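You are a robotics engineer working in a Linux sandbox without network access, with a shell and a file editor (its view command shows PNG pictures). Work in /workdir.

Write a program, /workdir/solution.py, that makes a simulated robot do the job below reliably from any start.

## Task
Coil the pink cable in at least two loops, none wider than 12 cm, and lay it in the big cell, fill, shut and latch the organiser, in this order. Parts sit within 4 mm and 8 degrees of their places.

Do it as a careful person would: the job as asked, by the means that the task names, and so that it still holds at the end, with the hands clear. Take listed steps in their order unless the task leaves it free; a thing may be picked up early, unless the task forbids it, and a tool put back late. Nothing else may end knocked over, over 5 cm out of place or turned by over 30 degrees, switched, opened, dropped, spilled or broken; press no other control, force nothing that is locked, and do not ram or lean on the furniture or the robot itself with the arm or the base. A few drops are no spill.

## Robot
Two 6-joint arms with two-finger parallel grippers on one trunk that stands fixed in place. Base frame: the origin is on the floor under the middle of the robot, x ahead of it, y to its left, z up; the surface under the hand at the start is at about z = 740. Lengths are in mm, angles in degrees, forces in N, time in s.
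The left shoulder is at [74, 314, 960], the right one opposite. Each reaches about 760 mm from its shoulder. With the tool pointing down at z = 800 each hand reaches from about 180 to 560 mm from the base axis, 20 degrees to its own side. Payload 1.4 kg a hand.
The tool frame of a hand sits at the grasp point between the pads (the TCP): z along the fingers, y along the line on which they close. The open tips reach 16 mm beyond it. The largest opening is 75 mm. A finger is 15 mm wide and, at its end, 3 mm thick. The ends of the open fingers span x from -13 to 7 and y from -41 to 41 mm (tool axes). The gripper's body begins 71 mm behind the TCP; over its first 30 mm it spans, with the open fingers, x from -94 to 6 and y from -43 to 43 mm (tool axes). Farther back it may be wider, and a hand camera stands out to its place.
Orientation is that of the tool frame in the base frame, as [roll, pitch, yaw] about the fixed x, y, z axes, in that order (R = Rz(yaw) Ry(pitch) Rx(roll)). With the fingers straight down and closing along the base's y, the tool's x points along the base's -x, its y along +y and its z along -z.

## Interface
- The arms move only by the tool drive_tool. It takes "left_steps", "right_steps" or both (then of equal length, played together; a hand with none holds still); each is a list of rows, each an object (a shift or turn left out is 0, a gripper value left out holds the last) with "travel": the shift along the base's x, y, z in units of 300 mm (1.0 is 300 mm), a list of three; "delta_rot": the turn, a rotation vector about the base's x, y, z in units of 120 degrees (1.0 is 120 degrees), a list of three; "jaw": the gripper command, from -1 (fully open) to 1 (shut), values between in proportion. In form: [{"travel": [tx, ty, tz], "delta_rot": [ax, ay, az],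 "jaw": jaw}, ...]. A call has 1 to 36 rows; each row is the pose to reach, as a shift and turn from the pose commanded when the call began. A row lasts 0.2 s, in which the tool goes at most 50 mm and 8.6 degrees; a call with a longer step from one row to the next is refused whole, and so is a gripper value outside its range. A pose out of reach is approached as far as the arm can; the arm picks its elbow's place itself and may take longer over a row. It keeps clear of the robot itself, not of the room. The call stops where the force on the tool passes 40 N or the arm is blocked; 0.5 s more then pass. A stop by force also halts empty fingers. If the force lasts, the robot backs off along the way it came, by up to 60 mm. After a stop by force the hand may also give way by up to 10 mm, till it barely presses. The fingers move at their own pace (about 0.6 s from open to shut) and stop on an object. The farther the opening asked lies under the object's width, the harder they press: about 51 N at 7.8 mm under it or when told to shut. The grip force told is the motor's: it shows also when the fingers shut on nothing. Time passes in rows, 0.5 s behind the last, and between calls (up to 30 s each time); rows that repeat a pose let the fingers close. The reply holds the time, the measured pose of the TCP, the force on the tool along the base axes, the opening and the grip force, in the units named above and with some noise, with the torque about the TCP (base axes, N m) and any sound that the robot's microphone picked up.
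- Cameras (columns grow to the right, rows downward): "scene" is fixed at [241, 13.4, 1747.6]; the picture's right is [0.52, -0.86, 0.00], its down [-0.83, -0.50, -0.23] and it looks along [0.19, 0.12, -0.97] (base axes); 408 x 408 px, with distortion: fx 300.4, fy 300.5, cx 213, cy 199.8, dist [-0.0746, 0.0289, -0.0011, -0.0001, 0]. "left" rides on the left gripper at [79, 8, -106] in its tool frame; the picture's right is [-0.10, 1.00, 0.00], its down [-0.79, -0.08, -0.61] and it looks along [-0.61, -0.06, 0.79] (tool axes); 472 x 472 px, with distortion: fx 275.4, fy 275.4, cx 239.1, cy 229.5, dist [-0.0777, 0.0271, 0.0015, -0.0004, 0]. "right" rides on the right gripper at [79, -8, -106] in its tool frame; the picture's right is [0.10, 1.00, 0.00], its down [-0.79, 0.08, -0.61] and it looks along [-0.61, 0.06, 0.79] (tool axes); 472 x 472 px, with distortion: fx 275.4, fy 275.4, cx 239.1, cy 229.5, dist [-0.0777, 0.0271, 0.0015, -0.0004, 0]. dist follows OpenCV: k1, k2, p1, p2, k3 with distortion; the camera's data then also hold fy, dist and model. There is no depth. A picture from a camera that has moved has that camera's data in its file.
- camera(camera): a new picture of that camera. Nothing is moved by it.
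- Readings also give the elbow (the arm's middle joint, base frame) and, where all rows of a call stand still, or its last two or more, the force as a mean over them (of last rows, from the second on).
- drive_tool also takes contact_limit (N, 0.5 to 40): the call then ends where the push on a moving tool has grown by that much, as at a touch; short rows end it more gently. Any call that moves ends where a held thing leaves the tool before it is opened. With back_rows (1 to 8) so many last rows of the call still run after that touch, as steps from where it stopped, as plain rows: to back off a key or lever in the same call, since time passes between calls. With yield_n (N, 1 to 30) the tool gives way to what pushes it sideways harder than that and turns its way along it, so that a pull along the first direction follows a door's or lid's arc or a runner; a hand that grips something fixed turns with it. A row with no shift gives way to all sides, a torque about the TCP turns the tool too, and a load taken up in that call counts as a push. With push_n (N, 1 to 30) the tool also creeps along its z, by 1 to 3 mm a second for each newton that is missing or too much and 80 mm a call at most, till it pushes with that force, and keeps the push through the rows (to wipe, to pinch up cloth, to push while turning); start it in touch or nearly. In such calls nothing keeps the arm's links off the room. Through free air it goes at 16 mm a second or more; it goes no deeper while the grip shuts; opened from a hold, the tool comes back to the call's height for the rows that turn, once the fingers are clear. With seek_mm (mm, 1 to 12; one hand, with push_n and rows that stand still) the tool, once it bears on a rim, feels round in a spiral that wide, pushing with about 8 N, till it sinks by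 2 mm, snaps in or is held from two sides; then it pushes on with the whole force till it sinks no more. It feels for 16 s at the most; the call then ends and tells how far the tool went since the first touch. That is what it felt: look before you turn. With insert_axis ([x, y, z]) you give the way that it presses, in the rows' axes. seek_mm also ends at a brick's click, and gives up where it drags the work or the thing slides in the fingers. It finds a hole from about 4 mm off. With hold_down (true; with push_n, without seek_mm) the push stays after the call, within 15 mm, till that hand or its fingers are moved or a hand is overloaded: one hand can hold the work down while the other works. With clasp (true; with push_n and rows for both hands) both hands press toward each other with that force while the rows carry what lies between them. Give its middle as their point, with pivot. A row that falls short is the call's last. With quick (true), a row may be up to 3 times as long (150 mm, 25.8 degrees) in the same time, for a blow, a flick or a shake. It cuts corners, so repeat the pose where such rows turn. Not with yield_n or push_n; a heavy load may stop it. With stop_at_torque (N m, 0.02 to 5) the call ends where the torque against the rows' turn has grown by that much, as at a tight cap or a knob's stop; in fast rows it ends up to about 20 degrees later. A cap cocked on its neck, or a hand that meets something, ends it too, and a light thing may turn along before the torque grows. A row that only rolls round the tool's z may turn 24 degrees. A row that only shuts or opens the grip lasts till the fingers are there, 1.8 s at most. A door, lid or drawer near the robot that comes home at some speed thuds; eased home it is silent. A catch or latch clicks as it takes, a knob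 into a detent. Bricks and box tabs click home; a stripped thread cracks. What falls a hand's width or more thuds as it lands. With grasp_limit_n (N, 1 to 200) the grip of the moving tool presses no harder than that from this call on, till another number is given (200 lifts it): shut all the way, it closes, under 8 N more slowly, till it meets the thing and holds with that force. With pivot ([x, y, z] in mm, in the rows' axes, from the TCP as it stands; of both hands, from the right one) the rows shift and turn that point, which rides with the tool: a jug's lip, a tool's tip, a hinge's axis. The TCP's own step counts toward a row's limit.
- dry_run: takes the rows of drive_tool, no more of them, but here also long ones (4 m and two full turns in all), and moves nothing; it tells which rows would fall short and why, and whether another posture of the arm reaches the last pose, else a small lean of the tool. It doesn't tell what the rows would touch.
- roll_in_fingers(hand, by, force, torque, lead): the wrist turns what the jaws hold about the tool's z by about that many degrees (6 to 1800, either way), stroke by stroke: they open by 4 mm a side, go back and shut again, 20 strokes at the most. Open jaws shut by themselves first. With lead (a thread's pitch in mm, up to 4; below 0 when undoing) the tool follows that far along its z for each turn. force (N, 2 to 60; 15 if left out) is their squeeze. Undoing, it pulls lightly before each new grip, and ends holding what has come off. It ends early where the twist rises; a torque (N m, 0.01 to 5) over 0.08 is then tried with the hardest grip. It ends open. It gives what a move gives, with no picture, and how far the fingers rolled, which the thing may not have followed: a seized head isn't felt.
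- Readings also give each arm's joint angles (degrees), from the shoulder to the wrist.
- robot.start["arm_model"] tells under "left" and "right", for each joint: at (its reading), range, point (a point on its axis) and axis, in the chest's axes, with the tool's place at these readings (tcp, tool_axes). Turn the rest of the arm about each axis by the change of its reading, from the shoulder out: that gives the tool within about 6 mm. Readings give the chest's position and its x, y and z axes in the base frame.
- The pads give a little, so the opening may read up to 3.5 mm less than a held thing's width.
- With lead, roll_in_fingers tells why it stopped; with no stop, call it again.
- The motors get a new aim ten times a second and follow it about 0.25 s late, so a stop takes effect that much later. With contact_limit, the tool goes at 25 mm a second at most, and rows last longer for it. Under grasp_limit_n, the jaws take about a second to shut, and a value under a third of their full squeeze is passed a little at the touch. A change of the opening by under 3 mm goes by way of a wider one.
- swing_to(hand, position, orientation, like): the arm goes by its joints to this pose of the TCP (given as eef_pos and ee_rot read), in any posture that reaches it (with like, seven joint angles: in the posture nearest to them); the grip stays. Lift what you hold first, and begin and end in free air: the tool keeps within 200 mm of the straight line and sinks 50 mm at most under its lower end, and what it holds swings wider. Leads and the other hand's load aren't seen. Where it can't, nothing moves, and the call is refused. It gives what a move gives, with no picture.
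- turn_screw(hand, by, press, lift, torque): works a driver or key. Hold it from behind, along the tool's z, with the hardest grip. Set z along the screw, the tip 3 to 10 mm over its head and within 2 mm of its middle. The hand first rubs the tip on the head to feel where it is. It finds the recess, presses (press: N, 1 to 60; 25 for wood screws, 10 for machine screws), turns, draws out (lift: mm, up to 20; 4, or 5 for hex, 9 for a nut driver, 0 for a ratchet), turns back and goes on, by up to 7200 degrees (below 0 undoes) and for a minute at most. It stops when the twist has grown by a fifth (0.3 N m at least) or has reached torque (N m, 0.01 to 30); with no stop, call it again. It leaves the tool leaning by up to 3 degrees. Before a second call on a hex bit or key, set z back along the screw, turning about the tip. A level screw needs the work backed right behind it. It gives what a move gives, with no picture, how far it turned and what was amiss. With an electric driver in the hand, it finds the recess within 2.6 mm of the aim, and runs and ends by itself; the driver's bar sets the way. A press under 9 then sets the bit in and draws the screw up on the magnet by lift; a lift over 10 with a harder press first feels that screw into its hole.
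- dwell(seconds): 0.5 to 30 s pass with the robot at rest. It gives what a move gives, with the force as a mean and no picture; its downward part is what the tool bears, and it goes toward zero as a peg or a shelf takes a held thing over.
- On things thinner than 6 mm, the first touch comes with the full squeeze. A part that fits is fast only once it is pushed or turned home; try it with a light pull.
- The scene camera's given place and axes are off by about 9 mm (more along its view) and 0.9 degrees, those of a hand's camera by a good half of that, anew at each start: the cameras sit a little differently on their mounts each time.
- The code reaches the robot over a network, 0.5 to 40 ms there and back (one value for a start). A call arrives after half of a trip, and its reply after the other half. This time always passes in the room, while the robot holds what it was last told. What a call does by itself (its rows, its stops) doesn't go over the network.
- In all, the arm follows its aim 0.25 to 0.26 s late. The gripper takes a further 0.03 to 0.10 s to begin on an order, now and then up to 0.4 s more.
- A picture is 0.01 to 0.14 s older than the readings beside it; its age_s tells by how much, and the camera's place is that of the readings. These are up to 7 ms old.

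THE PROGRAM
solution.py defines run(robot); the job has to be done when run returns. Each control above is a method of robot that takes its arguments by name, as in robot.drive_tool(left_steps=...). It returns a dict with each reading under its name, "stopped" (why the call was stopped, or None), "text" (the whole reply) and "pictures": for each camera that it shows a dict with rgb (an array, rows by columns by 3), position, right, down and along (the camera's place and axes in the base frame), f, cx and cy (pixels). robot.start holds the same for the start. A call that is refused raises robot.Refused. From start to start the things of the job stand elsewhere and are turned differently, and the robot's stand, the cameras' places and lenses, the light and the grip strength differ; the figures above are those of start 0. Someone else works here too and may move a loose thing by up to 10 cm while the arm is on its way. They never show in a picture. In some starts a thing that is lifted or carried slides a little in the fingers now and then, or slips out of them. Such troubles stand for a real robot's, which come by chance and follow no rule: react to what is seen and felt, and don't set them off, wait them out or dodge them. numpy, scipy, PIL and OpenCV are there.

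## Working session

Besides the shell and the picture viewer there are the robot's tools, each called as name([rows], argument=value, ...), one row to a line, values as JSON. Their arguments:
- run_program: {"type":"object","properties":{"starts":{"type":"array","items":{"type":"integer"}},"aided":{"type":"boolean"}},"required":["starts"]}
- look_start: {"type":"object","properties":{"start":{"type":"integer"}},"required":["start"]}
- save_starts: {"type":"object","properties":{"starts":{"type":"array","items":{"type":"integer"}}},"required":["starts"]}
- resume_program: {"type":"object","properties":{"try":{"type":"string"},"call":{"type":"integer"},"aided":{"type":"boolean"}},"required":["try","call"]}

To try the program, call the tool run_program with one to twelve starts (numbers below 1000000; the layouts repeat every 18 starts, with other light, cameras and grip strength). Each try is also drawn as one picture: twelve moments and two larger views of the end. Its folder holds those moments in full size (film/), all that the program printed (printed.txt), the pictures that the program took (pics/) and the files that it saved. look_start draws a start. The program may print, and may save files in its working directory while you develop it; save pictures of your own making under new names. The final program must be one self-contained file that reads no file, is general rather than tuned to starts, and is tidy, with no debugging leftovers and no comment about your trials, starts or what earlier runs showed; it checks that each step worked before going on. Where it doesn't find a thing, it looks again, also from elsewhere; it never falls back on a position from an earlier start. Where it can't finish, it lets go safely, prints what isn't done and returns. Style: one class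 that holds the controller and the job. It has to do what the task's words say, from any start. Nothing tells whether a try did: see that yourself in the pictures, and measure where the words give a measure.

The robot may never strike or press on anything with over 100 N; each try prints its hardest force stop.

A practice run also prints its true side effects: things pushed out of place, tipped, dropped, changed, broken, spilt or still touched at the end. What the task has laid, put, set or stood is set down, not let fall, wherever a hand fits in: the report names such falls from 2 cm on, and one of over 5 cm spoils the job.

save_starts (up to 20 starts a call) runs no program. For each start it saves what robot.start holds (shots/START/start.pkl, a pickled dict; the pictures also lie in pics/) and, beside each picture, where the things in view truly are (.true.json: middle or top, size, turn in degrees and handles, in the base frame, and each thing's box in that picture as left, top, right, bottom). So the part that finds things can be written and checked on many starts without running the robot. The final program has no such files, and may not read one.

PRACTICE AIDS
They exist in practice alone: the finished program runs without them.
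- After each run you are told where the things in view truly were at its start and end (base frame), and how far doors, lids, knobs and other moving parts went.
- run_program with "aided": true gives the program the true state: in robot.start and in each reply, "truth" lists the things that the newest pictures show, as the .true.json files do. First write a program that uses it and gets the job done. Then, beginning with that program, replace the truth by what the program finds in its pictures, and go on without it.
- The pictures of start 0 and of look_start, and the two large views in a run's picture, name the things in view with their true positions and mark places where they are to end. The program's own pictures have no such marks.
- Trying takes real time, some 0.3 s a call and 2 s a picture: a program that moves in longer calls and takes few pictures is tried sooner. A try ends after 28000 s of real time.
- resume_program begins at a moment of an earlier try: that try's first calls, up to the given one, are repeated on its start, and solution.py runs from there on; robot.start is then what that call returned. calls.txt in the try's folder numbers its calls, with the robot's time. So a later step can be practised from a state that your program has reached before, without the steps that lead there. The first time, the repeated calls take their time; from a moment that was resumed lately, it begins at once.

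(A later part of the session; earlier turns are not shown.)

```bash
cd /workdir; cat dev/t_p7.py; cat dev/hook.py; cat dev/mk.sh; cat dev/l.sh; cat dev/off.py; cat dev/opt2.py
```

```text
def test(s, robot):
    views = s.survey()
    pickle.dump(dict(views=views, error=s.error, box=s.box, start={k: v for k, v in robot.start.items() if k != 'pictures'}), open('cal.pkl', 'wb'))
    pitch = s.take_middle()
    if pitch is None: return s.note('no middle')
    s.rise('left', 830)
    pos, rot = s.anchor(pitch, SWING)
    s.move('left', pos + [0, 20, 50], rot); s.move('left', pos, rot, step=25); s.settle('left')
    s.note('anchor err', s.pose('left')[0] - pos)
    s.snap('anchor')
    pickle.dump(dict(error=s.error, box=s.box, level=s.level), open('state.pkl', 'wb'))
    def cell():
        v = s.look('right', s.box[:2] + [0, -10], yaw=s.radial('right', s.box), height=900, lean=5)
        if v: s.show(v, s.box[:2], 110, height=TABLE + 14)
    places = [s.box[:2] + p for p in ([100, -250], [0, -330], [150, -130], [150, -400])]
    s.note('B', s.lobe(1, 320, places)); cell()
    s.note('A', s.lobe(-1, -40, places)); cell()


import pickle, traceback
def run(robot):
    np.set_printoptions(precision=1, suppress=True, linewidth=200, legacy='1.25')
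    if 'RESUME' in globals():
        now = robot.start; robot.start = pickle.load(open(f'/workdir/runs/{RESUME}/cal.pkl', 'rb'))['start']; s = Job(robot)
        s.__dict__.update(pickle.load(open(f'/workdir/runs/{RESUME}/{globals().get("STATE", "state")}.pkl', 'rb'))); s.reply = {**s.reply, **now}
        s.command = {h: s.reading(h) for h in HANDS}; s.target = {h: s.pose(h) for h in HANDS}
    else: s = Job(robot)
    try: test(s, robot)
    except Exception: s.note(traceback.format_exc()[-900:]); print('EXC')
cd /workdir; cat dev/job.py dev/$1.py dev/hook.py > solution.py; python -m py_compile solution.py
cd /workdir; date; for d in runs/$1_*; do echo "== $d"; grep -v -e ' pinch [lr]' -e ' box' -e '^  *[~^]' -e 'sweep \[\]' $d/log.txt | sed 's/, /,/g; s/  */ /g' | cut -c1-${2:-170}; done; sh dev/tiles.sh $1 >/dev/null
import pickle, sys, numpy as np, cv2, json, glob
sys.path.insert(0,'/workdir/dev')
from job import *
np.set_printoptions(precision=1, suppress=True, linewidth=200, legacy='1.25')
class R: pass
def load(run, name='cal.pkl'):
    d=pickle.load(open(f'/workdir/runs/{run}/{name}','rb')); r=R(); r.start=d['start']; s=Job(r); s.error=d['error']; s.box=d['box']
    s.note=lambda *w: print(*w)
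    return s,d
def overlay(s,v,k=2):
    im=cv2.resize(np.uint8(np.clip(v['rgb'][...,::-1]*1.3,0,255)),None,fx=k,fy=k,interpolation=cv2.INTER_CUBIC)
    for a,b in LINES:
        for p in s.project(v,s.placed(np.linspace(a,b,14))): cv2.circle(im,tuple(np.int32((p+.5)*k*16-8)),20,(0,0,255),-1,cv2.LINE_AA,4)
    return im
def sheet(ims,cols,path):
    ims=list(ims)
    while len(ims)%cols: ims.append(np.zeros_like(ims[0]))
    cv2.imwrite(path,np.vstack([np.hstack(ims[r:r+cols]) for r in range(0,len(ims),cols)]))
def startview(st,h):
    shot=st['pictures'][h]; rgb=np.asarray(shot['rgb'],np.float32)
    return dict(hand=h,rgb=rgb,dist=np.array(shot['dist'],float),focal=np.array([shot['f'],shot['fy']]),middle=np.array([shot['cx'],shot['cy']]),pos=np.array(shot['position'],float),rot=np.array([shot['right'],shot['down'],shot['along']],float).T,angles=np.array(st[h+'_joint angles'])[JOINTS],bright=np.log(cv2.GaussianBlur(0.6 * rgb[..., 2] + 0.4 * rgb[..., 1], (0, 0), 0.7) + 25))
def shot(k):
    st=pickle.load(open(f'/workdir/shots/{k}/start.pkl','rb')); r=R(); r.start=st; T={}
    for f in glob.glob(f'/workdir/shots/{k}/pics/*.true.json'):
        for t in json.load(open(f))['things']: T[t['name']]=t
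    return Job(r),st,T
import sys,time,pickle; sys.path.insert(0,'/workdir/dev')
from sim_sw import *
import opt_lobe as O
from scipy.spatial.distance import pdist
KIND=sys.argv[1]; SGN=1 if KIND=='B' else -1; Y,Y1,YMIN={'B':(503,309,245),'A':(442,283,219)}[KIND]; NW=7; L=440
def unpack(x): return x[:4],x[4:].reshape(NW,4)
def run(x,seed,L,Y,log=False):
    s,g=O.world(seed//2*4+(seed&1)*2+(KIND=='A'),L); A,Wp=unpack(x); ea=np.r_[g.normal(0,4,2),g.normal(0,2)]; eh=np.r_[g.normal(0,4,2),g.normal(0,2)]; dy=g.uniform(-14,14)
    hy=180+g.normal(0,5); ld=H(270-18*SGN+g.uniform(-40,40)); lean=lambda z:g.uniform(10,28)*ld
    s.to(.7,(0,np.r_[0,A[0],A[1]]+ea,hy,40*H(hy-90)),(1,[A[2]+20,A[3]-20,80],180+Y1*.7,[0,0])); s.to(.5,(1,[A[2],A[3],45],180+Y1+dy)); s.to(.2,(1,[A[2],A[3],6],180+Y1+dy))
    s.release(1); s.run(.35); y0=s.take(1,s.n+1,180+Y1-50,180); s.gap[1]=10 if KIND=='A' else 8; c0=s.st[1][:3].copy()
    if log: s.snap('%d'%(y0-180))
    s.up(1,50,.15)
    for j,w in enumerate(Wp):
        s.to(.7 if j==0 else .45,(1,w[:3]+eh,180+Y+dy-max(w[3],0),lean(w[2])))
        if log and j>0: s.snap(j)
    s.run(.05); s.release(1); s.run(.45); P=s.pts()
    if not np.isfinite(P).all(): return 100,[]
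    Q=P[3:,:2]@Rz(s.box[2])[:2,:2]; out=np.maximum(np.abs(Q)-[60,64],0).max(1); z=P[3:,2]
    a=np.unwrap(np.arctan2(P[:,1],P[:,0])); turn=(a[-1]-a[0])/2/np.pi; r=np.linalg.norm(P[:-1,:2],axis=1); wd=pdist(P[:-1,:2]).max()
    c=min(9,np.sqrt(out.max())+.1*out.mean()+3*(out.max()>5))+.1*np.maximum(z[3:]-20,0).mean()+.04*max(0,z[3:].max()-25)+5*max(0,1.3-turn)+.06*np.clip(r.max()-56,0,25)+.05*max(0,22-r.min())
    c+=.1*np.clip(wd-110,0,30)+.03*max(0,YMIN+15-(y0-180))+.03*max(0,c0[1]+115)
    if log: s.snap('%.1f t%.2f w%d'%(c,turn,wd))
    return c,[(t,P,Hh,s.box[2]) for t,P,Hh in s.log]
def limits(x):
    A,Wp=unpack(x); p=max(0,29-A[1])+max(0,A[0]-56)+max(0,40-A[0]); wx=lambda w:SGN*w[0]*.951-w[1]*.309; wy=lambda w:SGN*w[0]*.309+w[1]*.951
    p+=max(0,20-wx(A[2:]))*.3+max(0,wy(A[2:])+140)*.3+max(0,wx(A[2:])-130)*.3
    for j,w in enumerate(Wp):
        p+=max(0,w[2]-300)*.2+max(0,-w[3])*.3+max(0,np.hypot(w[0],w[1])-150)*.2+max(0,(-15 if w[2]<170 else -70)-wx(w))*.3+max(0,wx(w)-110)*.3
        if w[2]<220: p+=max(0,w[1]-(A[0]-60))*.3
        p+=max(0,(14 if np.hypot(w[0],w[1])<42 else 45)-w[2])*.5
    p+=max(0,Wp[-1,2]-22)*.5+max(0,np.hypot(*Wp[-1,:2])-40)*.5
    return p*.3
O.run,O.limits=run,limits
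X0={'B':np.r_[52,30,-10,-170, 6,-58,300,220, 41,-119,263,75, 38,-38,213,44, 4,-73,135,100, -12,-105,76,5, -12,-70,60,5, -7,-28,22,12.],
    'A':np.r_[52,30,-20,-160, -10,-45,282,200, 80,-60,236,50, 17,-40,189,15, -64,-47,91,20, -90,-40,117,0, -50,-35,60,0, -20,-28,20,5.]}[KIND]
SG=np.r_[4,3,25,20,np.tile([20,20,22,28],6),12,10,3,10.]
if __name__=='__main__':
    gens=int(sys.argv[2]); name=sys.argv[3]; x=pickle.load(open(f'/workdir/v/{sys.argv[4]}.pkl','rb')) if len(sys.argv)>4 else X0
    with Pool(2) as pool:
        if gens: x=O.cma(x,SG*(float(sys.argv[5]) if len(sys.argv)>5 else 1),L,Y,gens,pool,ns=4,name=name)
        R=pool.starmap(run,[(x,k,L,Y,True) for k in range(30)]); print(*[r[1][-1][0] for r in R],sep=' | '); print(np.round(x[:4])); print(np.round(x[4:]).reshape(-1,4))
        ims=[draw([l[:3] for l in r[1]],box=np.array([0,0,r[1][0][3]]),span=260,size=110,cols=8) for r in R[:10]]
        cv2.imwrite(f'/workdir/v/{name}.png',np.vstack([np.hstack(ims[i:i+2]) for i in range(0,len(ims),2)]))
```

View /workdir/start0/pics/000_scene.png

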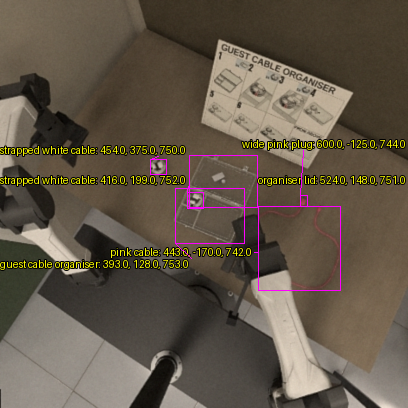

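```bash
cd /workdir; sh dev/l.sh 047 150 | head -120; ls runs/046_start17 runs/046_start17/film | head -40; cat dev/tiles.sh
```

```text
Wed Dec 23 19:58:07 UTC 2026
== runs/047_start11
63.2 cable [ 421. -224.] -27 16 0
65.8 fetch [ 250.4 -305. ] 0 [ 250.4 -305. ] 81 0 [419.6 1.7] -72
92.1 cable [ 459. -207.] -102 17 0
94.7 fetch [385.3 66.2] -27 [301. 1.] 58 30 [ 406.1 -104. ] 45
120.9 cable [ 455. -205.] 40 21 210
120.9 cable [ 423. -229.] -143 12 1
123.7 fetch [446.7 -8.2] 4 [462.2 -12.2] 158 -30 [408.4 -9.7] -120
137.3 cable [ 454. -205.] 40 21 12
140.1 middle 0 [436.8 -5.6] [-10. 0. 0.]
144.5 strand [436.8 -5.6] -10 (0.48337211227416993,array([437.4, 12.4,753. ]),-1.6419785132113702)
148.7 air pinch [-1.5 1.4 2.5]
151.1 anchor 42 0 0
154.7 anchor err [ 1. -1.2 1.6]
164.0 grip [ 422. -229.] -143 yaw 37 0 10.0
164.0 stroke 1 pointing 217 can 333 goal 689.0
167.5 turned to 314
182.6 grip [ 450. -180.] -100 yaw -95 0 10.7
182.6 stroke 1 pointing 265 can 513 goal 689.0
190.3 turned to 494
205.0 grip [ 479. -120.] 102 yaw -78 0 4.8
218.8 grip [ 479. -115.] 106 yaw -74 0 4.8
232.6 grip [ 476. -114.] 105 yaw -75 0 4.8
234.7 B False
270.9 A False
== runs/047_start13
61.1 cable [385. -73.] -37 17 4
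64.3 no fetch grip
78.8 cable [384. -72.] -37 17 4
82.0 no fetch grip
96.6 cable [384. -72.] -37 17 4
99.8 no fetch grip
114.3 cable [384. -73.] -37 17 3
117.5 no fetch grip
132.1 cable [384. -72.] -37 17 4
135.2 no fetch grip
149.7 cable [384. -72.] -36 17 5
152.9 no fetch grip
152.9 no middle
== runs/047_start2
65.9 cable [ 480. -258.] 22 16 0
68.7 fetch [ 242.8 -383.1] -32 [ 218.6 -260. ] 72 -30 [503. 19.6] -102
76.8 sweep [(-12,-24,-16),(-29,-32,-16),(-29,-24,-24),(-29,-24,-16)] (72,0,-8) (-29,-24,-16)
98.9 cable [ 497. -218.] -71 17 1
101.7 middle -6 [396.2 -29.2] [ 44. -12. 0.]
121.2 cable [ 497. -218.] -71 17 0
124.0 middle -6 [395.2 -30.9] [ 39. -12. -8.]
144.3 cable [ 498. -217.] -70 17 0
147.1 middle -6 [399.3 -29.8] [ 39. -12. -8.]
167.3 cable [ 497. -218.] -71 17 0
170.1 middle -7 [398.4 -29.1] [ 44. -12. 0.]
189.6 cable [ 497. -218.] -71 17 0
192.4 middle -8 [399.9 -29.1] [ 37. -12. 0.]
198.2 no middle
== runs/047_start4
63.3 cable [ 453. -334.] 17 17 0
65.8 fetch [ 210.3 -441.2] -37 [ 208.2 -296.1] 52 -30 [483.9 -32.7] -96
68.3 short: 7 ["right hand out of reach,approached as far as the arm can: row 9 (row 9: the arm would meet the robot's body; short by 6.0 mm and 2.0 d
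69.5 short: 59 ["right hand out of reach,approached as far as the arm can: row 1 (row 1: the arm would meet the robot's body; short by 30.0 mm and 1.0
93.6 cable [ 487. -250.] -76 17 0
96.1 fetch [ 348.5 -100.1] 13 [ 314.5 -139.2] 54 30 [288.9 -32.2] -36
101.8 short: 5 ["right joints allow a turn about the tool's z of: [150.0,-90.0]",'stops so far: 1,the hardest at 40 N','stopped in row 5 (right hand):
121.3 cable [ 487. -250.] -75 17 0
123.8 middle 0 [335.2 -10.3] [ 10. -12. 0.]
128.5 strand [335.2 -10.3] 10 (0.6802152218818664,array([334.9, -8.3,773. ]),10.439323377685326)
133.1 air pinch [ 0.7 -0.3 0.4]
135.5 anchor 42 0 -12
139.0 anchor err [-1. 0.8 -0.8]
149.4 grip [ 379. -235.] -79 yaw -79 0 9.9
149.4 stroke 1 pointing 281 can 518 goal 689.0
157.0 turned to 495
170.8 grip [ 378. -181.] 62 yaw 62 0 11.0
170.8 stroke 1 pointing 422 can 518 goal 689.0
174.3 turned to 495
189.4 grip [ 379. -183.] 71 yaw -92 0 10.3
189.4 stroke 1 pointing 448 can 698 goal 689.0
205.9 B True
220.4 grip [ 487. -245.] -63 yaw 117 0 14.3
220.4 stroke -1 pointing -63 can -250 goal -422.0
228.1 turned to -277
243.6 grip [ 359. -183.] 153 yaw 133 0 15.0
243.6 stroke -1 pointing -227 can -430 goal -422.0
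256.6 A True
== runs/047_start8
65.7 cable [ 419. -212.] -5 17 0
68.5 no fetch grip
82.7 cable [ 419. -212.] -4 16 0
85.5 no fetch grip
99.5 cable [ 419. -212.] -4 17 0
102.3 no fetch grip
116.3 cable [ 419. -212.] -4 16 0
119.1 no fetch grip
133.1 cable [ 419. -212.] -5 15 0
136.0 no fetch grip
150.1 cable [ 419. -212.] -4 15 0
153.0 no fetch grip
153.0 no middle
== runs/047_start9
82.7 cable [ 443. -173.] 19 16 0
85.8 fetch [ 208.8 -305.1] -40 [ 196.5 -152.8] 51 -30 [386.5 99.3] -101
114.7 cable [ 439. -137.] -46 17 2
117.8 fetch [260.3 -3.9] 8 [245.3 -32.2] 64 15 [203.3 110.6] -51
144.7 cable [ 440. -137.] -47 17 0
147.8 middle 5 [236.8 132. ] [ 10. -12. 0.]
151.5 strand [236.8 132. ] 10 (0.6996557922363281,array([236.6,133. ,770.5]),9.754160126183393)
155.4 air pinch [-0.4 0.3 -0.3]
157.9 anchor 42 -8 -12
161.4 anchor err [-0.1 -0. -0.7]
172.8 grip [326. -83.] -77 yaw -73 0 10.0
172.8 stroke 1 pointing 287 can 541 goal 689.0
180.4 turned to 518
195.8 grip [325. -45.] 90 yaw -68 0 0.0
209.2 grip [324. -44.] 85 yaw 85 0 11.1
209.2 stroke 1 pointing 445 can 541 goal 689.0
212.8 turned to 518
228.1 grip [333. -43.] 94 yaw -69 0 10.8
228.1 stroke 1 pointing 471 can 721 goal 689.0
228.1 sweep [(149,24,-16)] (-69,0,-16) (149,24,-16)
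244.9 B True
runs/046_start17:
cal.pkl
calls.txt
film
film.png
log.txt
pics
printed.txt
solution.py
state.pkl
tiles.png

runs/046_start17/film:
00_0s.png
01_17s.png
02_29s.png
03_61s.png
04_79s.png
05_97s.png
06_103s.png
07_121s.png
08_145s.png
09_170s.png
10_182s.png
11_201s.png
cd /workdir; python - "$@" <<'P'
import cv2,numpy as np,glob,sys
I=[cv2.imread(f) for f in sorted(glob.glob(f'runs/{sys.argv[1]}_start*/{sys.argv[2] if len(sys.argv)>2 else "tiles"}.png'))]
print(sorted(glob.glob(f'runs/{sys.argv[1]}_start*/tiles.png')))
cv2.imwrite('v/a.png',np.vstack([np.vstack([i,np.full((4,i.shape[1],3),255,np.uint8)]) for i in I]))
P
```

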